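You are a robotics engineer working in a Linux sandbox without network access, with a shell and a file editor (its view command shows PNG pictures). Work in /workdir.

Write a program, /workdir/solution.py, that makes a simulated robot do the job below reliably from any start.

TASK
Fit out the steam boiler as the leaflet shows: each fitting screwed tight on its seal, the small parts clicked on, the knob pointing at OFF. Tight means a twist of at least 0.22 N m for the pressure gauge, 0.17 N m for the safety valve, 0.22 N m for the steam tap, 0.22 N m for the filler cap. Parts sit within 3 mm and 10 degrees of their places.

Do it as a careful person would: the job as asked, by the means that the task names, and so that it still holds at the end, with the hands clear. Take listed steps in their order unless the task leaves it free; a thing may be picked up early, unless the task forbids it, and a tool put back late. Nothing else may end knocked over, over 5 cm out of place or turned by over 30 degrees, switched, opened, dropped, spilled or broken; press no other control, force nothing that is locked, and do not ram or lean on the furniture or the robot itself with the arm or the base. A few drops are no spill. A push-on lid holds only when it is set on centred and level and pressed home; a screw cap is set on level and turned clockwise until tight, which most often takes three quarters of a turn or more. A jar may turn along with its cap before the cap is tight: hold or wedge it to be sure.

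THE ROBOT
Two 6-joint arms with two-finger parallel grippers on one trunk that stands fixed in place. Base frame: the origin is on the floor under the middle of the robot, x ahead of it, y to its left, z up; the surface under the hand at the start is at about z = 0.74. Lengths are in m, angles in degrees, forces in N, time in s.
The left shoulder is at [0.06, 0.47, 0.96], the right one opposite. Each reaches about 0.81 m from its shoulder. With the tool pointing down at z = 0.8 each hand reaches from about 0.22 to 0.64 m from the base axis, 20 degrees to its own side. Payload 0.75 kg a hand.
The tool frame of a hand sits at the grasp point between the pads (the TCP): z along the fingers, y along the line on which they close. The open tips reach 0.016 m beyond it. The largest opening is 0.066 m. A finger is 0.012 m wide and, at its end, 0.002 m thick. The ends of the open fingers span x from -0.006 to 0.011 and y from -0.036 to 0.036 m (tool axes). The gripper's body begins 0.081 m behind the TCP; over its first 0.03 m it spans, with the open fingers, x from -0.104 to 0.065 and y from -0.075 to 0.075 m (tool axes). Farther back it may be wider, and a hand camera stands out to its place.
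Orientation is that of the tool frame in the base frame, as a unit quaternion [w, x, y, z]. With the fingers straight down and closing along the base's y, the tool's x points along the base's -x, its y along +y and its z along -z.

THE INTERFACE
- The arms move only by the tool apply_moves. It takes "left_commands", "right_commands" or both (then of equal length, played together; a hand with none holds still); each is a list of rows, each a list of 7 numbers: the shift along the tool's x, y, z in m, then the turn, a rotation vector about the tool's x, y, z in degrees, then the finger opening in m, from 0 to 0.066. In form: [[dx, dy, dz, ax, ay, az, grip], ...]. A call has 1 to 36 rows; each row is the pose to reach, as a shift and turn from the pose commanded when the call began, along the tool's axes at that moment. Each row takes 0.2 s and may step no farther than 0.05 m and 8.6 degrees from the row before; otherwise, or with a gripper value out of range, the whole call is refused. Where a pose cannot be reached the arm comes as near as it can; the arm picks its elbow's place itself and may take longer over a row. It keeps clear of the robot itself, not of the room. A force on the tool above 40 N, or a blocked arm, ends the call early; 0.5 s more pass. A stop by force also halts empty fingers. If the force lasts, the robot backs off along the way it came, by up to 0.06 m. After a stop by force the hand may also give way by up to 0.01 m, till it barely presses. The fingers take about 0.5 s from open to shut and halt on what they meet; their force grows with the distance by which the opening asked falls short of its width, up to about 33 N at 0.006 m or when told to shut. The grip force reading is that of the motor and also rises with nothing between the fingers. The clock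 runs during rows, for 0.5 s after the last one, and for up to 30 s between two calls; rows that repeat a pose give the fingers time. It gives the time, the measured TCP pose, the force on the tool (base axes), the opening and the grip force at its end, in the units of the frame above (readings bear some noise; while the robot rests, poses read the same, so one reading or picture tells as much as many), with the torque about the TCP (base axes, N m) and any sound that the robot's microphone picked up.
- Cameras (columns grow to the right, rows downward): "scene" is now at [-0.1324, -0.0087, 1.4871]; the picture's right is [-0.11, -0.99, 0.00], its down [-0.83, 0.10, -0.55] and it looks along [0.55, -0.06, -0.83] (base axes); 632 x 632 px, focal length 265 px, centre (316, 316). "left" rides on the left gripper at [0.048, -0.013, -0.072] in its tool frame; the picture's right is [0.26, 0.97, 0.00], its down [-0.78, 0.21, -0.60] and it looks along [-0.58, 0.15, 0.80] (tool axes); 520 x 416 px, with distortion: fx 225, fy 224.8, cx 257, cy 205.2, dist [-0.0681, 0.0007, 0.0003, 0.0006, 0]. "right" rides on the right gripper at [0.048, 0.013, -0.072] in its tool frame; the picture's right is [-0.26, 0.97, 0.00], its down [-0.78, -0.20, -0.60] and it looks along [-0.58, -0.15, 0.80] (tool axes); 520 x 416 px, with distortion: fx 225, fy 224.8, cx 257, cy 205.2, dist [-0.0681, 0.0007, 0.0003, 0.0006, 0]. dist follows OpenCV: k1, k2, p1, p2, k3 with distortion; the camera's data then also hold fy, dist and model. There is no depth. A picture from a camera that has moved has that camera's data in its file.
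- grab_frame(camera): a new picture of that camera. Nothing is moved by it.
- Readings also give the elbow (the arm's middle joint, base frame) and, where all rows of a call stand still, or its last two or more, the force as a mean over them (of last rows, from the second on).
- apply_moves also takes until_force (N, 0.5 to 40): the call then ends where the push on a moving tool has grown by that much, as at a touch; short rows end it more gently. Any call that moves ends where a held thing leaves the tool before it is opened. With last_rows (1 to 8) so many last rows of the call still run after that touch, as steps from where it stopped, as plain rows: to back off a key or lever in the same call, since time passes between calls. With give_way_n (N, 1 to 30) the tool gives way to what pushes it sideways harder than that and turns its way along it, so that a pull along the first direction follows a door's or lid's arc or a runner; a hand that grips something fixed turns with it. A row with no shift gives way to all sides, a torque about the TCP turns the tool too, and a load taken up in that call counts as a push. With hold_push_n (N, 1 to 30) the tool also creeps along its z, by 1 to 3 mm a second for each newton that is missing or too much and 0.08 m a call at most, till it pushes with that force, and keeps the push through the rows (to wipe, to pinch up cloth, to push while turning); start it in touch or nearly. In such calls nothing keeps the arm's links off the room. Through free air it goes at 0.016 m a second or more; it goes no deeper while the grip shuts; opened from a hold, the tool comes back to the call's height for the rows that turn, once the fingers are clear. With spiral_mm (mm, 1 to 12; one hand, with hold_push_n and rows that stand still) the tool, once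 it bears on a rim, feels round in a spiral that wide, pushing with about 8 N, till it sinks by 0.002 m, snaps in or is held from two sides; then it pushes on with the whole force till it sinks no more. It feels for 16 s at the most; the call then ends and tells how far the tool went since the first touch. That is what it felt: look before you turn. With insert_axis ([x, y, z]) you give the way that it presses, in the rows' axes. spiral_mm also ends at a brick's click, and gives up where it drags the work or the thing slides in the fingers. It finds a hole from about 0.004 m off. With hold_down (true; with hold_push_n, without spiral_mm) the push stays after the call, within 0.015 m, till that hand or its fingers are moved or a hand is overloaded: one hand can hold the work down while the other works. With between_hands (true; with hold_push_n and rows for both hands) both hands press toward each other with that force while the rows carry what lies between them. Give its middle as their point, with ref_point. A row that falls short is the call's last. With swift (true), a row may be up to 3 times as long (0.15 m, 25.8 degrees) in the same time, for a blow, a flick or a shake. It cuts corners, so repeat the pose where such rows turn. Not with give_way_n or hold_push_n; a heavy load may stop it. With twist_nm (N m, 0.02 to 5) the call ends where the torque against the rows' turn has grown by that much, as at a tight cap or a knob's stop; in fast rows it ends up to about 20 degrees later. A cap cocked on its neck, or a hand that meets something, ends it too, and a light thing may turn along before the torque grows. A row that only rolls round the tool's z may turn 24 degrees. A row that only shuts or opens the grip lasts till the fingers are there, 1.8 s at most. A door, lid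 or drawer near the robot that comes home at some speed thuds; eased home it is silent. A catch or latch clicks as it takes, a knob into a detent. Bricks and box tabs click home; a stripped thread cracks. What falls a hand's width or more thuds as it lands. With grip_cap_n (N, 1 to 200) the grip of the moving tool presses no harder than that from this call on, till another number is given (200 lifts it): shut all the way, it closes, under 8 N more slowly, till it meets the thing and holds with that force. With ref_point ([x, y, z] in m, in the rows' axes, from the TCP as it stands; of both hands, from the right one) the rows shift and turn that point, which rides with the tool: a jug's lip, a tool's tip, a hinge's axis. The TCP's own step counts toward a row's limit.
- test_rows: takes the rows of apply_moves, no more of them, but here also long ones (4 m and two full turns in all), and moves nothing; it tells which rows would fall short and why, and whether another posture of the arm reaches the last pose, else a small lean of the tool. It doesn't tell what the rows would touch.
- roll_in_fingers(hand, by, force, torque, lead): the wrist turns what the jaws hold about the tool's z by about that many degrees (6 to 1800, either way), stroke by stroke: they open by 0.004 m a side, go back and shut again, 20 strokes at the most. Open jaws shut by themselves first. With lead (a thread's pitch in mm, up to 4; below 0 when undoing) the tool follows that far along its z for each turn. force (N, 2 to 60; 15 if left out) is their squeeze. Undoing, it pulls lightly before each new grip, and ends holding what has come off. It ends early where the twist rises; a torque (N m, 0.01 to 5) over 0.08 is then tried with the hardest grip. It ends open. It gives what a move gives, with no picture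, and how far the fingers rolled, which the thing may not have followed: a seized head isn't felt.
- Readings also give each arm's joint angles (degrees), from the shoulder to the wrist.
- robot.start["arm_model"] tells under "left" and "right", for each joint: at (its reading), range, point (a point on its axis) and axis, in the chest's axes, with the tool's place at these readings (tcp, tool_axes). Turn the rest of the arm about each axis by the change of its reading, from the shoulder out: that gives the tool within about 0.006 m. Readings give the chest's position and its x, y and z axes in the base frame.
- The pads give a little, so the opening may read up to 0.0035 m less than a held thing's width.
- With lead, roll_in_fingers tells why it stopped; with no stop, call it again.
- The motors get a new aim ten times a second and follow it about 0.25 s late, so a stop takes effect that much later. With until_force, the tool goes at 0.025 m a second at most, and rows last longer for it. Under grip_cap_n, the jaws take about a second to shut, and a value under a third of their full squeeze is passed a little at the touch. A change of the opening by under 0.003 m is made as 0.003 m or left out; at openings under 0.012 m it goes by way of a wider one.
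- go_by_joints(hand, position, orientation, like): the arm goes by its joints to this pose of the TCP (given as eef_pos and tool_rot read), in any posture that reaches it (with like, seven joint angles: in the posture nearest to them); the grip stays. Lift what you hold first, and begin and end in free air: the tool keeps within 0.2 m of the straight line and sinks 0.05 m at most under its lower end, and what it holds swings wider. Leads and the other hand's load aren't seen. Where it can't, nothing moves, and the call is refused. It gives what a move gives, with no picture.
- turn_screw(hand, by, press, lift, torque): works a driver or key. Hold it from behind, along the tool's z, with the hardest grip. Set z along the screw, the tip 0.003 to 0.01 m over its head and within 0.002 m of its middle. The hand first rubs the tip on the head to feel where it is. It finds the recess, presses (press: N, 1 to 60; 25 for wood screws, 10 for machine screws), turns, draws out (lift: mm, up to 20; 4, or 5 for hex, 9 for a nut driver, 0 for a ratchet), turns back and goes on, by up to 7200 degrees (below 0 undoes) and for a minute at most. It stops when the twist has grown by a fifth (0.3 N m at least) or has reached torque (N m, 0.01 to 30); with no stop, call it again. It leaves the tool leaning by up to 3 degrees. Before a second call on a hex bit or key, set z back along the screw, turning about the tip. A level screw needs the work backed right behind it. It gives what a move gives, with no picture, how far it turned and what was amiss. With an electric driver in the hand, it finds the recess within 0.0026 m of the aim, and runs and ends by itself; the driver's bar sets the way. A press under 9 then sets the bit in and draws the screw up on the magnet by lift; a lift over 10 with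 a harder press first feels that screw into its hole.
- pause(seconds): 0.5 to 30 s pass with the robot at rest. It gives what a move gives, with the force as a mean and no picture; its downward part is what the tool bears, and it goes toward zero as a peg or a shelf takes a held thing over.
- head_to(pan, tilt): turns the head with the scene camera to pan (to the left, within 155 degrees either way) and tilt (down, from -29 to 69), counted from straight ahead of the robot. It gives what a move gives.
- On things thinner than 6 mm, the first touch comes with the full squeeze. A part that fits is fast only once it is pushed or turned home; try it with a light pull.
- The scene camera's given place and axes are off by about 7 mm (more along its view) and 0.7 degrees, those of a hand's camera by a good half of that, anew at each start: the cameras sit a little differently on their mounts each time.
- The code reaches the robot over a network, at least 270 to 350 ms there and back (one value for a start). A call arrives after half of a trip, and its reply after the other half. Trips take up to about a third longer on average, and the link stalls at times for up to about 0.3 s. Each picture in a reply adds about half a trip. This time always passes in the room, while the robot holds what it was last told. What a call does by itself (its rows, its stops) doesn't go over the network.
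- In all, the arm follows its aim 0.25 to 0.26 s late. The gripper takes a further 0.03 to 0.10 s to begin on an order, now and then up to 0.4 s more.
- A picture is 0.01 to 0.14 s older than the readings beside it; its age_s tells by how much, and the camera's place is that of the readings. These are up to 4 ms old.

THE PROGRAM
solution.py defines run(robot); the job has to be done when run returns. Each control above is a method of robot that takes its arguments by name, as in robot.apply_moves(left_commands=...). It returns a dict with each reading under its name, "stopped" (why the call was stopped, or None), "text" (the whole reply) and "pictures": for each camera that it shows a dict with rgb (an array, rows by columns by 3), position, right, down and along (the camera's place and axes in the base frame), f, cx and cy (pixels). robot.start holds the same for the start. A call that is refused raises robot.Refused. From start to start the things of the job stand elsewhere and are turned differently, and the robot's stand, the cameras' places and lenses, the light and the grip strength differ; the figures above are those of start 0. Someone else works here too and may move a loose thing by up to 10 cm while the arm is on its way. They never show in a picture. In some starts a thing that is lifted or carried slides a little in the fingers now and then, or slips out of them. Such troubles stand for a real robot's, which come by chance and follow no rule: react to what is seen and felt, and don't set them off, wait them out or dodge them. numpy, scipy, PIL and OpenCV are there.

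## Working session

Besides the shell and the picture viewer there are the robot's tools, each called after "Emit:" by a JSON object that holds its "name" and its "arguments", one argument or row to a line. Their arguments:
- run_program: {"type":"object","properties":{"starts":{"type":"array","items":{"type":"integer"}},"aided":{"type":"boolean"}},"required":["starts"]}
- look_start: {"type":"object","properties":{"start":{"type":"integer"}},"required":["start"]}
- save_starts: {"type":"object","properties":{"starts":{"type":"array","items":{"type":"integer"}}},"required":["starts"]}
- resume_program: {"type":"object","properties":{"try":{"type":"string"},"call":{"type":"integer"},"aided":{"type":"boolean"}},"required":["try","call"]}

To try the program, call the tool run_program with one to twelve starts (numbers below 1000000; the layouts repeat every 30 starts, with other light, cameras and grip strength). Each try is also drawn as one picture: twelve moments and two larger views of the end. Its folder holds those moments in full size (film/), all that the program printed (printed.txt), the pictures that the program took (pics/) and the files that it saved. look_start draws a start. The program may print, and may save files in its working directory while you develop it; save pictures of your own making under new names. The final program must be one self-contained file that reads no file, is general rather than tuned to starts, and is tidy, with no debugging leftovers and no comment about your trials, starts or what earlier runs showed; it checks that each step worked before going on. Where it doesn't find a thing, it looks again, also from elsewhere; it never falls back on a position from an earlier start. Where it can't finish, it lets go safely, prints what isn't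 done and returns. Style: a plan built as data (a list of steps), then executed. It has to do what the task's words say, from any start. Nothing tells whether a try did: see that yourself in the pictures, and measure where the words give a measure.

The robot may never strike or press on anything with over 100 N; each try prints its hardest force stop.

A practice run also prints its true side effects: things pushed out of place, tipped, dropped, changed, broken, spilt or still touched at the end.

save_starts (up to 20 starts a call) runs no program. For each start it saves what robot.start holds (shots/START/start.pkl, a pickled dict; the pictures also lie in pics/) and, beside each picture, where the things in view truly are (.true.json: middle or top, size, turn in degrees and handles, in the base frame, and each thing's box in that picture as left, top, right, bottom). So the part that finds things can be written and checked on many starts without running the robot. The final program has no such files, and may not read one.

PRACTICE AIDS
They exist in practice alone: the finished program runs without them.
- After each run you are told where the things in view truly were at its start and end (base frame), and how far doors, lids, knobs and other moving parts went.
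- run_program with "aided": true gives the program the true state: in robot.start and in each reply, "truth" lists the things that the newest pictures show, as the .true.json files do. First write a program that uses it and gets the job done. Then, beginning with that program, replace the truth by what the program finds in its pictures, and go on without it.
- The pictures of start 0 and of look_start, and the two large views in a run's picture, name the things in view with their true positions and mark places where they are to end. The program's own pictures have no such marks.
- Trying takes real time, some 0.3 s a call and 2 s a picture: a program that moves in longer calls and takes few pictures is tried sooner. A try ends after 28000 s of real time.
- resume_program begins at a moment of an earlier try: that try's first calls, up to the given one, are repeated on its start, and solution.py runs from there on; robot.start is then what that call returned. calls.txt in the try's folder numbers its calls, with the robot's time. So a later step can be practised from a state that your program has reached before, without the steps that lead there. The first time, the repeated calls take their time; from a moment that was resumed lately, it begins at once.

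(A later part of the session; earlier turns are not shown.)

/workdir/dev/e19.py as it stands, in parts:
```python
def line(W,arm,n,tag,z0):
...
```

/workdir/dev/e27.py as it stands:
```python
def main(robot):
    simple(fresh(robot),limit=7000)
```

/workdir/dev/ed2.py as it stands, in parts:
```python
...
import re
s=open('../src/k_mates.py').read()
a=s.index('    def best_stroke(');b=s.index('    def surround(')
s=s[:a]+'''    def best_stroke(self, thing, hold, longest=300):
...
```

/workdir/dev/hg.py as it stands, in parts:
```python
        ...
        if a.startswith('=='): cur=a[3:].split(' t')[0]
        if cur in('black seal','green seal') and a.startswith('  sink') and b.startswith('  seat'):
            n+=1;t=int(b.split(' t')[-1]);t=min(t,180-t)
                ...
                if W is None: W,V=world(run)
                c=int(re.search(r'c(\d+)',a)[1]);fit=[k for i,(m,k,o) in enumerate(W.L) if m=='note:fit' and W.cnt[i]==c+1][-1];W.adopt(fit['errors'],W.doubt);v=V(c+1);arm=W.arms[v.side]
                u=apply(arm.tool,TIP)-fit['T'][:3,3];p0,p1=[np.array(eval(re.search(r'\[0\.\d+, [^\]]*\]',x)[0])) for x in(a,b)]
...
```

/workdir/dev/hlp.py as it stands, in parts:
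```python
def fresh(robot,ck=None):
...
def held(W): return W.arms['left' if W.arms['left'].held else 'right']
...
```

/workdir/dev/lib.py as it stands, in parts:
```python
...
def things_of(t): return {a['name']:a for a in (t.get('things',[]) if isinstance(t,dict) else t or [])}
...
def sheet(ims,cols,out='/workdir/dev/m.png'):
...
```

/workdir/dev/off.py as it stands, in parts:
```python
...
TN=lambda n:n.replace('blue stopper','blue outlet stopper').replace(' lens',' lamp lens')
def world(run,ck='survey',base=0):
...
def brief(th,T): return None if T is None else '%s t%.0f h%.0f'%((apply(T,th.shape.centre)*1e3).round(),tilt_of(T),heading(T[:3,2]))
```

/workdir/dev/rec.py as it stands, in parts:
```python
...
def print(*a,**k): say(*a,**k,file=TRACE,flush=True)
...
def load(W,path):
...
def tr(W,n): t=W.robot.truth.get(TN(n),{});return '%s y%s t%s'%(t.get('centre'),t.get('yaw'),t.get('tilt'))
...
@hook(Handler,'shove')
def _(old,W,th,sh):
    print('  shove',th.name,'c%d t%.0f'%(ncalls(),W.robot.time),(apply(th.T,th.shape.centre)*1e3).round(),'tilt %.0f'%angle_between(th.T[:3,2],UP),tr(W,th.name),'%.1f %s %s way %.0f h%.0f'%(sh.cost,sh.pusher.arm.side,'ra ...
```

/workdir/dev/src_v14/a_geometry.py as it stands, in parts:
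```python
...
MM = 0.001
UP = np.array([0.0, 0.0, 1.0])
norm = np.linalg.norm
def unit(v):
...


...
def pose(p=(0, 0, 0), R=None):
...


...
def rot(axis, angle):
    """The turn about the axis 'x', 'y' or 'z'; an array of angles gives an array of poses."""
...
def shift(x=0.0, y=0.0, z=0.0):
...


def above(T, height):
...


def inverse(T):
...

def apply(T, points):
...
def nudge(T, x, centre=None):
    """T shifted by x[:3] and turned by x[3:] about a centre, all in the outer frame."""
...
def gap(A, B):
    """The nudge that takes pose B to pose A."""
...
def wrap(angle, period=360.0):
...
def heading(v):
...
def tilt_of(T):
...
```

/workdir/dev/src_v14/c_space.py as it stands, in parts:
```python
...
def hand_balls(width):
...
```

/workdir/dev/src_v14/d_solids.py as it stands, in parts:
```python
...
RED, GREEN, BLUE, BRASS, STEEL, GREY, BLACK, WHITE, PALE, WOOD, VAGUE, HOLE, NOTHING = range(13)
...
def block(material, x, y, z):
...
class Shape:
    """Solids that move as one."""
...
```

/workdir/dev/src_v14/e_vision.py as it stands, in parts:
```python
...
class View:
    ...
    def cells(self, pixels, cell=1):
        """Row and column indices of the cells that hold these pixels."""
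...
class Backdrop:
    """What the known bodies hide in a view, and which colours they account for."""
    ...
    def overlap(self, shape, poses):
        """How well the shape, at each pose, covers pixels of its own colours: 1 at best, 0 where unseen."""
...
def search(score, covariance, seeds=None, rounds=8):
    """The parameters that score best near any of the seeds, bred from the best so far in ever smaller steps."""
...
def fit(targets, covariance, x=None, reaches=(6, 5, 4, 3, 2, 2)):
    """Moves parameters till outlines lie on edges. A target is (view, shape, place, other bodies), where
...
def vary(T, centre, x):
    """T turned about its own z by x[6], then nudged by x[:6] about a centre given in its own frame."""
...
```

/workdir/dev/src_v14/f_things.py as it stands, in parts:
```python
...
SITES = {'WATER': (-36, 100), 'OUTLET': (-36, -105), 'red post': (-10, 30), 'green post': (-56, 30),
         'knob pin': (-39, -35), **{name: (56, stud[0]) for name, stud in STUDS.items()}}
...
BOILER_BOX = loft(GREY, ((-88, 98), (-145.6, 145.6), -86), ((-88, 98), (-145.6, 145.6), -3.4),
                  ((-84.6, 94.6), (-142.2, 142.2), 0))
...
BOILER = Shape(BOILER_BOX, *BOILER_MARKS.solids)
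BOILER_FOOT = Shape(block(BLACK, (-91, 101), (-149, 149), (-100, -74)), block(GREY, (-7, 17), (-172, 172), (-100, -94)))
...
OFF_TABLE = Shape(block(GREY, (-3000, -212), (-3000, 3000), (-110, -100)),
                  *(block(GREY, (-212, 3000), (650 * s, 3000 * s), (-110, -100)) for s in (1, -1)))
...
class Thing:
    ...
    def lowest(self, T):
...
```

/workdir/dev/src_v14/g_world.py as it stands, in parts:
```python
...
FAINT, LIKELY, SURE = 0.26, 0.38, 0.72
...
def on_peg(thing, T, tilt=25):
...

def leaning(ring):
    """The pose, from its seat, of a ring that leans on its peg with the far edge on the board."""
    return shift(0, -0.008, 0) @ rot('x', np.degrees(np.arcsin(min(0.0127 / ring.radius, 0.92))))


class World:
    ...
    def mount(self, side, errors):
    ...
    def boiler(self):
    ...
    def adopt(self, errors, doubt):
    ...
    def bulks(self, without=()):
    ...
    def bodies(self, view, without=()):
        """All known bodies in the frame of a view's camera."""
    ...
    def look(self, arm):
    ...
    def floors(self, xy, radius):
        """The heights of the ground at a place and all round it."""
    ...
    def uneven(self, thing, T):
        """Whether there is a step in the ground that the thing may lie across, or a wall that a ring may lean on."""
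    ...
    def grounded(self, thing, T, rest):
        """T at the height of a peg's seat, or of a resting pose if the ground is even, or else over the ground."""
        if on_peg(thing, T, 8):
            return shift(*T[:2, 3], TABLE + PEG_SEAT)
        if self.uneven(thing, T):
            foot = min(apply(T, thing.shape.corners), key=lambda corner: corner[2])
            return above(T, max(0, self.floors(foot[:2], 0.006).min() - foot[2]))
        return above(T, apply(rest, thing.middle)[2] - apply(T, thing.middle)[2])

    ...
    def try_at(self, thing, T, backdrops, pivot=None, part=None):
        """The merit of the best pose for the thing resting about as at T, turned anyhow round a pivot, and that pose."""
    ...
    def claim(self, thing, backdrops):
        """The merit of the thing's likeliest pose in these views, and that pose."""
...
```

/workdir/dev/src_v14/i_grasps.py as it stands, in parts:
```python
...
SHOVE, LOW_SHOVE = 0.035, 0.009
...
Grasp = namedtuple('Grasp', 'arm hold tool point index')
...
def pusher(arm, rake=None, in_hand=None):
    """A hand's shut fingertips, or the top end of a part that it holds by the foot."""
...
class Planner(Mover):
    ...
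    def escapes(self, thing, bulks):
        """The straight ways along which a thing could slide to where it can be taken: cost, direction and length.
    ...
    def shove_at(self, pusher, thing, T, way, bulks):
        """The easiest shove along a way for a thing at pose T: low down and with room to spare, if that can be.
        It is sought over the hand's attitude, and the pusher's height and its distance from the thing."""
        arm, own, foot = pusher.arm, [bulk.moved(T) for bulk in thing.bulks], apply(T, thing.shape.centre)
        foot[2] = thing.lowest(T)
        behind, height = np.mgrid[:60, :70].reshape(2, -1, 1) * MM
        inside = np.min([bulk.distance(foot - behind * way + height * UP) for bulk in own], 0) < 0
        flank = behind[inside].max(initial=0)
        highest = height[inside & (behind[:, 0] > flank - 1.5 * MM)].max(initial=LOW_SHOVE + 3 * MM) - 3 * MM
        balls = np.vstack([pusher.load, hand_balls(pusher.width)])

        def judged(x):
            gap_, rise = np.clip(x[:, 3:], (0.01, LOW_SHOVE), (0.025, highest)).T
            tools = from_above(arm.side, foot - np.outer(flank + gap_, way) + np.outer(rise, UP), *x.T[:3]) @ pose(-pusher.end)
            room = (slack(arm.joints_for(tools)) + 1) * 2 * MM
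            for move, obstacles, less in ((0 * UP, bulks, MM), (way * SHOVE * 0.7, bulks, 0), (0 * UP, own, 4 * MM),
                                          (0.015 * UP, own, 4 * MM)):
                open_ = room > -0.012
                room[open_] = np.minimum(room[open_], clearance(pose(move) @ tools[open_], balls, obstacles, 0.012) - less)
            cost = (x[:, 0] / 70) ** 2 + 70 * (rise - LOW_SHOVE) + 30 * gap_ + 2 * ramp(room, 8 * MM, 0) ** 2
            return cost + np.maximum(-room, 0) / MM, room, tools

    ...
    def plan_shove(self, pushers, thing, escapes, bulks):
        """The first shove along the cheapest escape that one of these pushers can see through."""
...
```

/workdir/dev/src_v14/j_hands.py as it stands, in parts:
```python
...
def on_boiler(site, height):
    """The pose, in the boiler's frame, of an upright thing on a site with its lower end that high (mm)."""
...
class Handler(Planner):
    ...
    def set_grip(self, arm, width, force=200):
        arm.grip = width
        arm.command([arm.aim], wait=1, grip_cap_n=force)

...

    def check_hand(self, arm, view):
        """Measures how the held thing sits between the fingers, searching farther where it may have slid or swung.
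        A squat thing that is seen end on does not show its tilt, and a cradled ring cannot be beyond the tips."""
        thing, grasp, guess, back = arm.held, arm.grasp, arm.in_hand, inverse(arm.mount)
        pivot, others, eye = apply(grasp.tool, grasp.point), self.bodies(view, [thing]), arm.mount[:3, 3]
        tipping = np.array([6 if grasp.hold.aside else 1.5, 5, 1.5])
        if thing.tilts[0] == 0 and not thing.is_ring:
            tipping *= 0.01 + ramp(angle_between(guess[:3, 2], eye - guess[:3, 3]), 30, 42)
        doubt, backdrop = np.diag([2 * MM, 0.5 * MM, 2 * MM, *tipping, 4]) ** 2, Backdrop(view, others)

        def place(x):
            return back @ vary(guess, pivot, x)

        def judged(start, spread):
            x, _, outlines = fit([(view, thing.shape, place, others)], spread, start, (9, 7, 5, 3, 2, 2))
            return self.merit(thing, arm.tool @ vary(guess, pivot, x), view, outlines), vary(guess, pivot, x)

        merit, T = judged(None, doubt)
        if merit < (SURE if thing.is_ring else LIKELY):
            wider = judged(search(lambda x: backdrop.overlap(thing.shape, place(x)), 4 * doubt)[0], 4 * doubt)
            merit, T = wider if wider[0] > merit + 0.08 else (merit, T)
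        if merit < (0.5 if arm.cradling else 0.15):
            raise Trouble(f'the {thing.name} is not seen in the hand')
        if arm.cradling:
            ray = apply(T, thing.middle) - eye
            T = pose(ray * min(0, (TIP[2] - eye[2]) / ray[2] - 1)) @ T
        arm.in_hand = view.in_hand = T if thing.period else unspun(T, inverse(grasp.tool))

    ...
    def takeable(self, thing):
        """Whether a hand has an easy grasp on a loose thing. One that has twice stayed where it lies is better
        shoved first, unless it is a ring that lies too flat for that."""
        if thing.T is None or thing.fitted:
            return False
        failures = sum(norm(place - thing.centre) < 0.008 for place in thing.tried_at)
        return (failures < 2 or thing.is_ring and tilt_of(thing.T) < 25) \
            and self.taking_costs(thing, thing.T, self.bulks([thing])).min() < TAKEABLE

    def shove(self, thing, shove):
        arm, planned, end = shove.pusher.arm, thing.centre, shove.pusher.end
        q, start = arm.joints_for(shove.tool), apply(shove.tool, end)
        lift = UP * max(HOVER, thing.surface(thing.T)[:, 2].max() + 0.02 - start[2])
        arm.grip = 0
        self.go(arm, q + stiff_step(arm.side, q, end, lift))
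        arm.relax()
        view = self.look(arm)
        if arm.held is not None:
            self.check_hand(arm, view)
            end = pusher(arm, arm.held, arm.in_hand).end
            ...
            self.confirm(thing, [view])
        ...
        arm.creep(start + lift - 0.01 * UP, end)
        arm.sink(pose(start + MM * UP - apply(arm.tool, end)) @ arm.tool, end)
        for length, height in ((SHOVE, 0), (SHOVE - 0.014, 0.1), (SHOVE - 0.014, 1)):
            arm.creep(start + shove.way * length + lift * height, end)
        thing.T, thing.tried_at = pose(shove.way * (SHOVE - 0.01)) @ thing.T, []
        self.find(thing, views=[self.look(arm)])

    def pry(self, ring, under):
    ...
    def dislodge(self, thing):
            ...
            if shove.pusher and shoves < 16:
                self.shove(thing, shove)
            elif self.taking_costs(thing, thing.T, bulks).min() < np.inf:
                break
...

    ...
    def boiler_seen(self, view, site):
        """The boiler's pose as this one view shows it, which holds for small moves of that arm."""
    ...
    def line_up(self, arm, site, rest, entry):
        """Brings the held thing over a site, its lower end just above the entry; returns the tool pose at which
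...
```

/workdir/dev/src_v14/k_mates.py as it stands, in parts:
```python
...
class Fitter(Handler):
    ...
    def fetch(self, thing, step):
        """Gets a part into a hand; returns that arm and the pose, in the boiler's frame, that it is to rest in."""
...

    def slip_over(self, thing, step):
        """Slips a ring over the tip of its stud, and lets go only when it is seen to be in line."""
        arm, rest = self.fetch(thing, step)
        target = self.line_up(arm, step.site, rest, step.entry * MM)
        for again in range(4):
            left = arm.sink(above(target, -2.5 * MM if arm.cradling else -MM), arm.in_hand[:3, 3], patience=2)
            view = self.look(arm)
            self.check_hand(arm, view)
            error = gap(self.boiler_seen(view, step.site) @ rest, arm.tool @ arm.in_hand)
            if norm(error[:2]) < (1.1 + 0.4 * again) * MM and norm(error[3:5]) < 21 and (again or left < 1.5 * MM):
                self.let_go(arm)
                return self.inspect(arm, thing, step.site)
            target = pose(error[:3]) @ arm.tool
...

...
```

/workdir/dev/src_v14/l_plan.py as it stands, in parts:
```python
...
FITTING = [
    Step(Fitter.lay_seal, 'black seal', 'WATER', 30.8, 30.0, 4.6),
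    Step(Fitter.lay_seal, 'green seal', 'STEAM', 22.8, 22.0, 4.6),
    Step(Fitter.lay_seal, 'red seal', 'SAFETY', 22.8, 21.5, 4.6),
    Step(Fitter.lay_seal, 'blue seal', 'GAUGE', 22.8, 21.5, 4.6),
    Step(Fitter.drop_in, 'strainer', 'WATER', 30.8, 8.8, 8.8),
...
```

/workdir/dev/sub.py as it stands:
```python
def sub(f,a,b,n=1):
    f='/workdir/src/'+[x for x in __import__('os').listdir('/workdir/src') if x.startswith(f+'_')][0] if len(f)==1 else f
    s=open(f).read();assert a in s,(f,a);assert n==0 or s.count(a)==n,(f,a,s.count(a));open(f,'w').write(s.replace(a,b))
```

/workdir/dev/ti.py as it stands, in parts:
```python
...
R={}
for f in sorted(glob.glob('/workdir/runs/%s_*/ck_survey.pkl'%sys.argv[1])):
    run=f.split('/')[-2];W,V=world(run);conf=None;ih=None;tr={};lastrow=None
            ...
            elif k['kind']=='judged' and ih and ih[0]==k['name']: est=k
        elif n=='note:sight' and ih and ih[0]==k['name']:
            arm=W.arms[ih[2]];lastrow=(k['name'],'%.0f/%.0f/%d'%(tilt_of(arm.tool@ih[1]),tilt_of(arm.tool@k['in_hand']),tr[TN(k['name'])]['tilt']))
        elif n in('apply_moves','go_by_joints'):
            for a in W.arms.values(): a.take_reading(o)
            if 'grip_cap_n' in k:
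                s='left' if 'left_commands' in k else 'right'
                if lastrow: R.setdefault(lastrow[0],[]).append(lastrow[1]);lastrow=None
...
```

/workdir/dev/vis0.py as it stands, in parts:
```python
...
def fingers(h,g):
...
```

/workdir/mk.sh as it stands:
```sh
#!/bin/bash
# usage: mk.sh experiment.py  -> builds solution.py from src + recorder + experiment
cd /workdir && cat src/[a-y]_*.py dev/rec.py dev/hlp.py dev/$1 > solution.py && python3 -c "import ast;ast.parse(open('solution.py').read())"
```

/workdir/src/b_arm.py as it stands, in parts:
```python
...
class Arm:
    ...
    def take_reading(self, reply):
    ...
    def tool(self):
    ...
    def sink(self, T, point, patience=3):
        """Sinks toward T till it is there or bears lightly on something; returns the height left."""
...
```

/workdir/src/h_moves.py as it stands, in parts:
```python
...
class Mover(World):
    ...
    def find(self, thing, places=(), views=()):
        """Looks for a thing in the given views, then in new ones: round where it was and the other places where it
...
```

```bash
cd /workdir/dev && python - <<'E'
from sub import sub
# boiler top as its own material
sub('d','BLACK, WHITE, PALE, WOOD, VAGUE, HOLE, NOTHING = range(13)','DECK, BLACK, WHITE, PALE, WOOD, VAGUE, HOLE, NOTHING = range(14)')
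sub('e','STEEL: grey, GREY: grey, BLACK','STEEL: grey, GREY: grey, DECK: grey, BLACK')
sub('e','colourless = (STEEL, GREY, BLACK, WHITE, PALE, VAGUE)','colourless = [STEEL, GREY, DECK, BLACK, WHITE, PALE, VAGUE]')
sub('e','''  # a dial may stand in front of the leaflet
''','''  # a dial may stand in front of the leaflet
        deck = cv2.erode((material == DECK).astype(np.uint8), np.ones((3, 3))) > 0
        if deck.any():  # on the boiler's even top, whatever is much darker or lighter stands out
            light = view.rgb[view.cells(pixels)].max(1).reshape(rows, columns)
            self.fresh[colourless] += deck * (np.abs(light / (np.median(light[deck]) + 1) - 0.88) > 0.28)
''')
sub('f','''BOILER_CASE = Shape(BOILER_BOX)
''','''BOILER_CASE = Shape(BOILER_BOX)
BOILER_DECK = Shape(block(DECK, (-84, 94), (-142, 142), (0, 0.02)))
''')
sub('g','(BOILER, BOILER_FOOT, OFF_TABLE)','(BOILER, BOILER_DECK, BOILER_FOOT, OFF_TABLE)')
sub('g',"spins = T @ rot('z', np.arange(0, thing.period or 1, 90 if thing.colour == WOOD else 15))",
 "period = thing.period or 1\n        spins = T @ rot('z', wrap(np.arange(0, period, 90 if thing.colour == WOOD else 15), period))")
sub('g','''        return thing.colour != WOOD and not on_peg(thing, T, 8) and steps.any()
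''','''        mounted = not thing.is_ring and tilt_of(T) < 10 and any(norm(gap(T, haunt)[:3]) < 0.005 for haunt in thing.haunts)
        return thing.colour != WOOD and not on_peg(thing, T, 8) and not mounted and steps.any()
''')
sub('g','''                if self.try_at(thing, thing.T, backdrops)[0] < LIKELY:
                    gone[thing], thing.T = thing.T, None
''','''                merit, T = self.try_at(thing, thing.T, backdrops)
                if merit < LIKELY:
                    gone[thing], thing.T = thing.T, None
                elif norm(apply(T, thing.middle) - thing.centre) > 0.006:
                    thing.T = T
''')
sub('i','''        a tilted one is best taken at its top."""
''','''        a tilted one is best taken at its top."""
        ground = self.floors(apply(T, thing.middle)[:2], thing.radius).min()
        T = above(T, np.clip(ground - thing.lowest(T), 0, 3 * MM))
''')
sub('j','''        doubt, best = np.array([0.8 * MM, 0.8 * MM, 2.5 * MM, 4, 4, 0.1, 8]), (0.0, None)
''','''        tipping = 4 if thing.is_ring else 1
        doubt, best = np.array([0.8 * MM, 0.8 * MM, 2.5 * MM, tipping, tipping, 0.1, 8]), (0.0, None)
''')
E
cat > t204.py <<'E'
from off import *
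W,V=world('094_start183','steam_tap');th=W.things['pressure gauge'];step=[s for s in FITTING if s.part==th.name][0]
th.haunts=[W.boiler@on_boiler('GAUGE',h) for h in np.linspace(8.6,22.8,4)];th.T=None
cs=[W.cnt[p[0]] for p in W.P if 1277<W.cnt[p[0]]<1300];print(cs)
vs=[V(c) for c in cs[:3]];B=[Backdrop(v,W.bodies(v)) for v in vs]
m,T=W.claim(th,B);print(m,brief(th,T));th.haunts=[];m,T=W.claim(th,B);print(m,brief(th,T))
sheet([np.hstack([cv2.resize(v.rgb[:,:,::-1],(390,312)),cv2.resize(np.dstack([b.fresh[PALE]*255]*3).astype(np.uint8),(390,312))])[::-1,::-1] for v,b in zip(vs[:2],B)],1,'/tmp/m.png')
E
python - < t204.py
```

```text
[np.int64(1283), np.int64(1285), np.int64(1287), np.int64(1290), np.int64(1293), np.int64(1295), np.int64(1298)]
0.5777893602146492 [546.  55. 871.] t0 h58
0.5462428831252454 [546.  53. 876.] t6 h94
```

View /tmp/m.png

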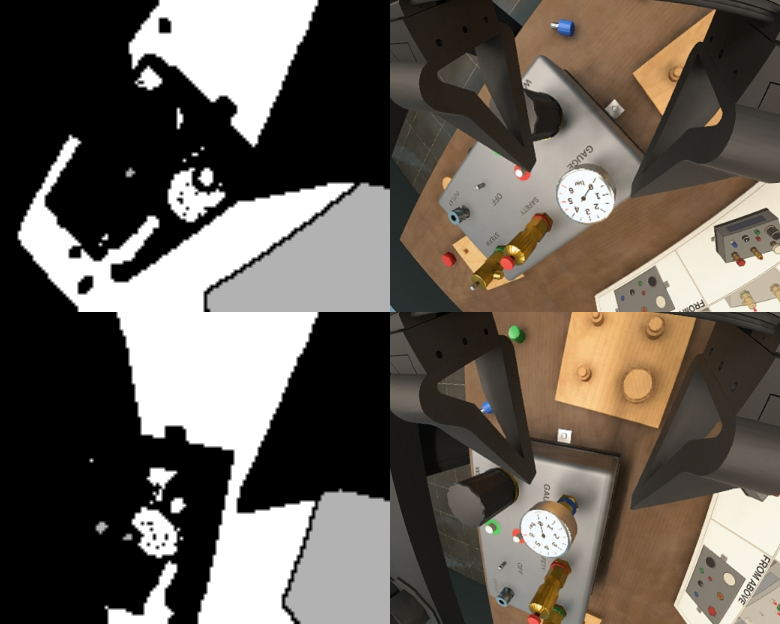

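```bash
cd /workdir/dev && python - <<'E'
from sub import sub
sub('g','''        mounted = not thing.is_ring and tilt_of(T) < 10 and any(norm(gap(T, haunt)[:3]) < 0.005 for haunt in thing.haunts)
        return thing.colour != WOOD and not on_peg(thing, T, 8) and not mounted and steps.any()
''','''        return thing.colour != WOOD and not on_peg(thing, T, 8) and not on_site(thing, T) and steps.any()
''')
sub('g','''def leaning(ring):''','''def on_site(thing, T):
    return not thing.is_ring and tilt_of(T) < 10 and any(norm(gap(T, haunt)[:3]) < 0.005 for haunt in thing.haunts)


def lies_flat(thing, T):
    return thing.is_ring and tilt_of(T) < 25


def leaning(ring):''')
sub('g','''        if self.uneven(thing, T):
            foot =''','''        if on_site(thing, T):
            return T
        if self.uneven(thing, T):
            foot =''')
old=open('../src/j_hands.py').read()
a=old.index('    def check_hand');b=old.index('        if merit < (0.5 if arm.cradling')
sub('j',old[a:b],'''    def check_hand(self, arm, view):
        """Measures how the held thing sits between the fingers. That it has slid or swung is believed only where
        this fits the picture clearly better. A cradled ring cannot be beyond the tips."""
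        thing, grasp, guess, back = arm.held, arm.grasp, arm.in_hand, inverse(arm.mount)
        pivot, others, eye = apply(grasp.tool, grasp.point), self.bodies(view, [thing]), arm.mount[:3, 3]
        doubt = np.diag([2 * MM, 0.5 * MM, 2 * MM, 6 if grasp.hold.aside else 1.5, 5, 1.5, 4]) ** 2
        backdrop = Backdrop(view, others)

        def place(x):
            return back @ vary(guess, pivot, x)

        def judged(start, spread, handicap=0.0):
            x, _, outlines = fit([(view, thing.shape, place, others)], spread, start, (9, 7, 5, 3, 2, 2))
            return self.merit(thing, arm.tool @ vary(guess, pivot, x), view, outlines) - handicap, vary(guess, pivot, x)

        fits = [judged(None, doubt)]
        if not thing.is_ring:
            fits.append(judged(None, doubt * [0.25, 1, 0.25, 0.01, 0.001, 0.01, 1], -0.06))
        if fits[0][0] < (SURE if thing.is_ring else LIKELY):
            fits.append(judged(search(lambda x: backdrop.overlap(thing.shape, place(x)), 4 * doubt)[0], 4 * doubt, 0.08))
        merit, T = max(fits, key=lambda found: found[0])
''')
E
cat > ir.py <<'E'
"""replay check_hand on held non-rings; errors of the last sight before each sink: old | new"""
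from off import *
R={}
for f in sorted(glob.glob('/workdir/runs/%s_*/ck_survey.pkl'%sys.argv[1])):
    run=f.split('/')[-2];W,V=world(run);conf=None;ih=None;tr={};done=0;site0=None
    for n,k,o in W.L:
        t=things_of(o.get('truth')).get('black seal')
        if t and t['centre'][2]==.847: site0=np.round((np.array(t['centre'][:2])-[.003,.005])/.05)*.05+[.0033,.005]
    if site0 is None: continue
    for i,(n,k,o) in enumerate(W.L):
        tr.update(things_of(o.get('truth')))
        if n=='note:fit':
            if k['kind']=='confirm': conf=k;W.adopt(k['errors'],W.doubt)
            elif k['kind']=='judged' and ih and ih==k['name'] and W.cnt[i]>done:
                done=W.cnt[i];v=V(done);v.held,v.in_hand=arm.held,arm.in_hand
                try: W.check_hand(arm,v)
                except Trouble: pass
        elif n=='note:sight' and ih==k['name']:
            step=[s for s in FITTING if s.part==ih][0];t=tr[TN(ih)]
            if k['e'][2]<step.entry-step.rest+8 and t['centre'][2]>.85:
                B=W.boiler_seen(v,step.site)@on_boiler(step.site,0);row=[]
                for H in(k['in_hand'],arm.in_hand):
                    T=arm.tool@H;row+=[abs(tilt_of(T)-t['tilt']),norm((apply(T,arm.held.shape.centre)-B[:3,3])[:2]-(t['centre'][:2]-site0-(np.array(SITES[step.site])-SITES['WATER'])*MM))*1e3]
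                R.setdefault(ih,[]).append(row)
        elif n in('apply_moves','go_by_joints'):
            for a in W.arms.values(): a.take_reading(o)
            if 'grip_cap_n' in k:
                s='left' if 'left_commands' in k else 'right';arm=W.arms[s];ih=arm.held=None
                if k[s+'_commands'][-1][6]==0 and conf and 'seal' not in conf['name']:
                    ih=conf['name'];th=arm.held=W.things[ih];arm.in_hand=inverse(arm.tool)@conf['T'];arm.grasp=Grasp(arm,th.holds[0],inverse(arm.in_hand),th.holds[0].points[19],None);conf=None
                    for st in FITTING[:[s_.part for s_ in FITTING].index(ih)]: W.things[st.part].T=W.boiler@on_boiler(st.site,st.seat)
for n,r in R.items(): r=np.array(r);print('%-15s'%n,len(r),'mean',r.mean(0),'max',r.max(0))
E
(python ir.py '09[01]' > /tmp/a.txt &  python ir.py '094' > /tmp/b.txt; wait); cat /tmp/a.txt /tmp/b.txt
```

```text
strainer        18 mean [2.19 1.01 1.35 1.01] max [4.91 1.71 3.11 1.99]
filler cap      20 mean [1.27 1.34 0.92 1.31] max [5.73 3.05 3.64 2.83]
safety valve    15 mean [0.37 0.73 0.37 0.77] max [0.72 1.76 0.69 1.62]
steam tap       16 mean [1.3  1.87 0.99 1.39] max [3.66 3.16 6.95 2.44]
red handwheel   22 mean [0.9  1.37 0.75 1.3 ] max [2.87 2.16 6.37 2.09]
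green lens      15 mean [1.61 1.22 1.03 0.57] max [5.48 2.75 3.68 1.36]
red lens        17 mean [1.17 1.66 1.16 0.56] max [3.86 2.81 4.45 1.11]
blue stopper    17 mean [0.67 1.07 1.34 1.16] max [ 1.83  1.69 13.49  2.6 ]
heat knob       15 mean [0.95 0.75 0.54 0.77] max [2.26 1.13 2.14 1.25]
pressure gauge  19 mean [2.64 1.23 0.4  0.59] max [11.07  4.69  1.12  1.38]
strainer        8 mean [0.76 0.56 1.56 0.57] max [1.44 0.91 3.   1.12]
filler cap      14 mean [0.63 1.13 0.72 1.02] max [1.76 1.66 1.91 1.51]
safety valve    6 mean [0.45 0.8  0.41 0.78] max [0.62 1.36 0.47 1.49]
steam tap       8 mean [0.4  1.49 1.37 1.94] max [0.88 2.52 4.92 3.63]
pressure gauge  11 mean [2.89 1.   1.99 0.77] max [7.75 2.87 7.72 1.5 ]
red handwheel   14 mean [3.54 1.88 1.15 1.63] max [16.72  2.98  5.39  2.26]
green lens      8 mean [0.5  0.74 0.45 0.73] max [0.76 1.16 0.73 1.14]
red lens        11 mean [0.59 0.61 0.6  0.65] max [1.73 1.19 1.8  1.23]
blue stopper    9 mean [0.59 1.08 0.78 1.17] max [1.43 1.64 1.65 2.42]
heat knob       8 mean [0.37 0.61 0.35 0.61] max [0.56 0.91 0.58 0.92]
```

```bash
cd /workdir/dev && python - <<'E'
from sub import sub
sub('j',"0.001, 0.01, 1], -0.06))","0.001, 0.01, 1], -0.02 if thing.tilts[0] else -0.06))")
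sub('j',"0.5 if arm.cradling else 0.15","0.5 if arm.cradling else 0.18")
old=open('../src/k_mates.py').read()
a=old.index('    def slip_over');b=old.index('        for again in range(4):')
sub('k',old[a:b],'''    def slip_over(self, thing, step):
        """Slips a ring over the tip of its stud, and lets go only when it is seen to be in line. One that is held at
        a side is hooked on by its other side first."""
        arm, rest = self.fetch(thing, step)
        grip = apply(arm.grasp.tool, arm.grasp.point) * [1, 1, 0]
        dip, pull = min(12, 0.14 / thing.radius), 0.7 * MM * unit(grip)
        rest = rest @ nudge(pose(pull), np.r_[0, 0, 0, dip * np.cross(unit(grip), UP)], grip)
        target = self.line_up(arm, step.site, rest @ pose(-2 * pull), step.entry * MM)
        if not arm.cradling:
            arm.sink(above(target, 1.5 * MM), arm.in_hand[:3, 3], patience=2)
            target = pose((self.boiler @ rest)[:3, :3] @ pull * 2) @ target
''')
# flat rings are dragged by their hole
sub('i','''        It is sought over the hand's attitude, and the pusher's height and its distance from the thing."""''',
'''        It is sought over the hand's attitude, and the pusher's height and its distance from the thing.
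        A ring that lies flat is dragged by its hole."""''')
sub('i','''        balls = np.vstack([pusher.load, hand_balls(pusher.width)])
''','''        balls = np.vstack([pusher.load, hand_balls(pusher.width)])
        if lies_flat(thing, T):
            own, flank, highest = [], -thing.radius, LOW_SHOVE
''')
sub('i','''            for move, obstacles, less in ((0 * UP, bulks, MM), (way * SHOVE * 0.7, bulks, 0), (0 * UP, own, 4 * MM),
                                          (0.015 * UP, own, 4 * MM)):
''','''            checks = [(0 * UP, bulks, MM), (way * SHOVE * 0.7, bulks, 0)]
            for move, obstacles, less in checks + [(lift * UP, own, 4 * MM) for lift in (0, 0.015) if own]:
''')
sub('j','''        arm.sink(pose(start + MM * UP - apply(arm.tool, end)) @ arm.tool, end)
        for length, height in ((SHOVE, 0), (SHOVE - 0.014, 0.1), (SHOVE - 0.014, 1)):
''','''        back = 0.014
        if lies_flat(thing, thing.T):
            corners = apply(arm.tool, shove.pusher.load[:, :3])[:, 2]
            start[2], back = thing.lowest(thing.T) + apply(arm.tool, end)[2] - corners.min(), 0.002
        arm.sink(pose(start + MM * UP - apply(arm.tool, end)) @ arm.tool, end)
        for length, height in ((SHOVE, 0), (SHOVE - back, 0.1), (SHOVE - back, 1)):
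''')
sub('j','''    def shove(self, thing, shove):
''','''    def shove(self, thing, shove, looking_round):
''')
sub('j','''        self.find(thing, views=[self.look(arm)])
''','''        self.find(thing, views=[] if looking_round else [self.look(arm)])
''')
sub('j','''                self.shove(thing, shove)
''','''                self.shove(thing, shove, looking_round=shoves % 3 == 0)
''')
sub('j','''One that has twice stayed where it lies is better
        shoved first, unless it is a ring that lies too flat for that."""''','''One that keeps staying where it lies is better
        shoved first."""''')
sub('j','''(failures < 2 or thing.is_ring and tilt_of(thing.T) < 25)''','''failures < 2 + 2 * lies_flat(thing, thing.T)''')
E
sed -i "s/^def _(old,W,th,sh):/def _(old,W,th,sh,**k):/; s/;old(W,th,sh)$/;old(W,th,sh,**k)/" rec.py
cat > t205.py <<'E'
from off import *
W,V=world('094_start186','black_seal');th=W.things['green seal']
for x,y in((.378,.02),(.378,.15),(.5,-.108)):
    th.T=shift(x,y,.74);b=W.bulks([th]);t=time.time();e=W.escapes(th,b);s=W.plan_shove([pusher(a) for a in W.arms.values()],th,e,b)
    print(W.takeable(th),len(e),s.cost,s.pusher and (s.pusher.arm.side,apply(s.tool,s.pusher.end)*1e3,heading(s.way),180-tilt_of(s.tool)),time.time()-t)
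E
python - < t205.py
```

```text
True 13 1.242003244411353 ('left', array([372.97,  21.35, 749.  ]), np.float64(165.0), np.float64(14.564541781058864)) 1.7816636562347412
True 15 1.2347121221769388 ('left', array([372.8, 150. , 749. ]), np.float64(180.0), np.float64(14.749254620099919)) 1.6180675029754639
False 16 inf None 6.34680438041687
```

```bash
cd /workdir/dev && python - <<'E'
from sub import sub
sub('i',"[], -thing.radius, LOW_SHOVE","[], -max(0.01, thing.radius - 0.005), LOW_SHOVE")
sub('j','''            corners = apply(arm.tool, shove.pusher.load[:, :3])[:, 2]
            start[2], back = thing.lowest(thing.T) + apply(arm.tool, end)[2] - corners.min(), 0.002
''','''            corners = pusher(arm, arm.held, arm.in_hand).load[:, :3]
            heights = apply(arm.tool, corners)[:, 2]
            end, start[2], back = corners[heights < heights.min() + 2 * MM].mean(0), thing.lowest(thing.T), 2 * MM
''')
E
cd .. && ./mk.sh e27.py
```

```text
(no output)
```

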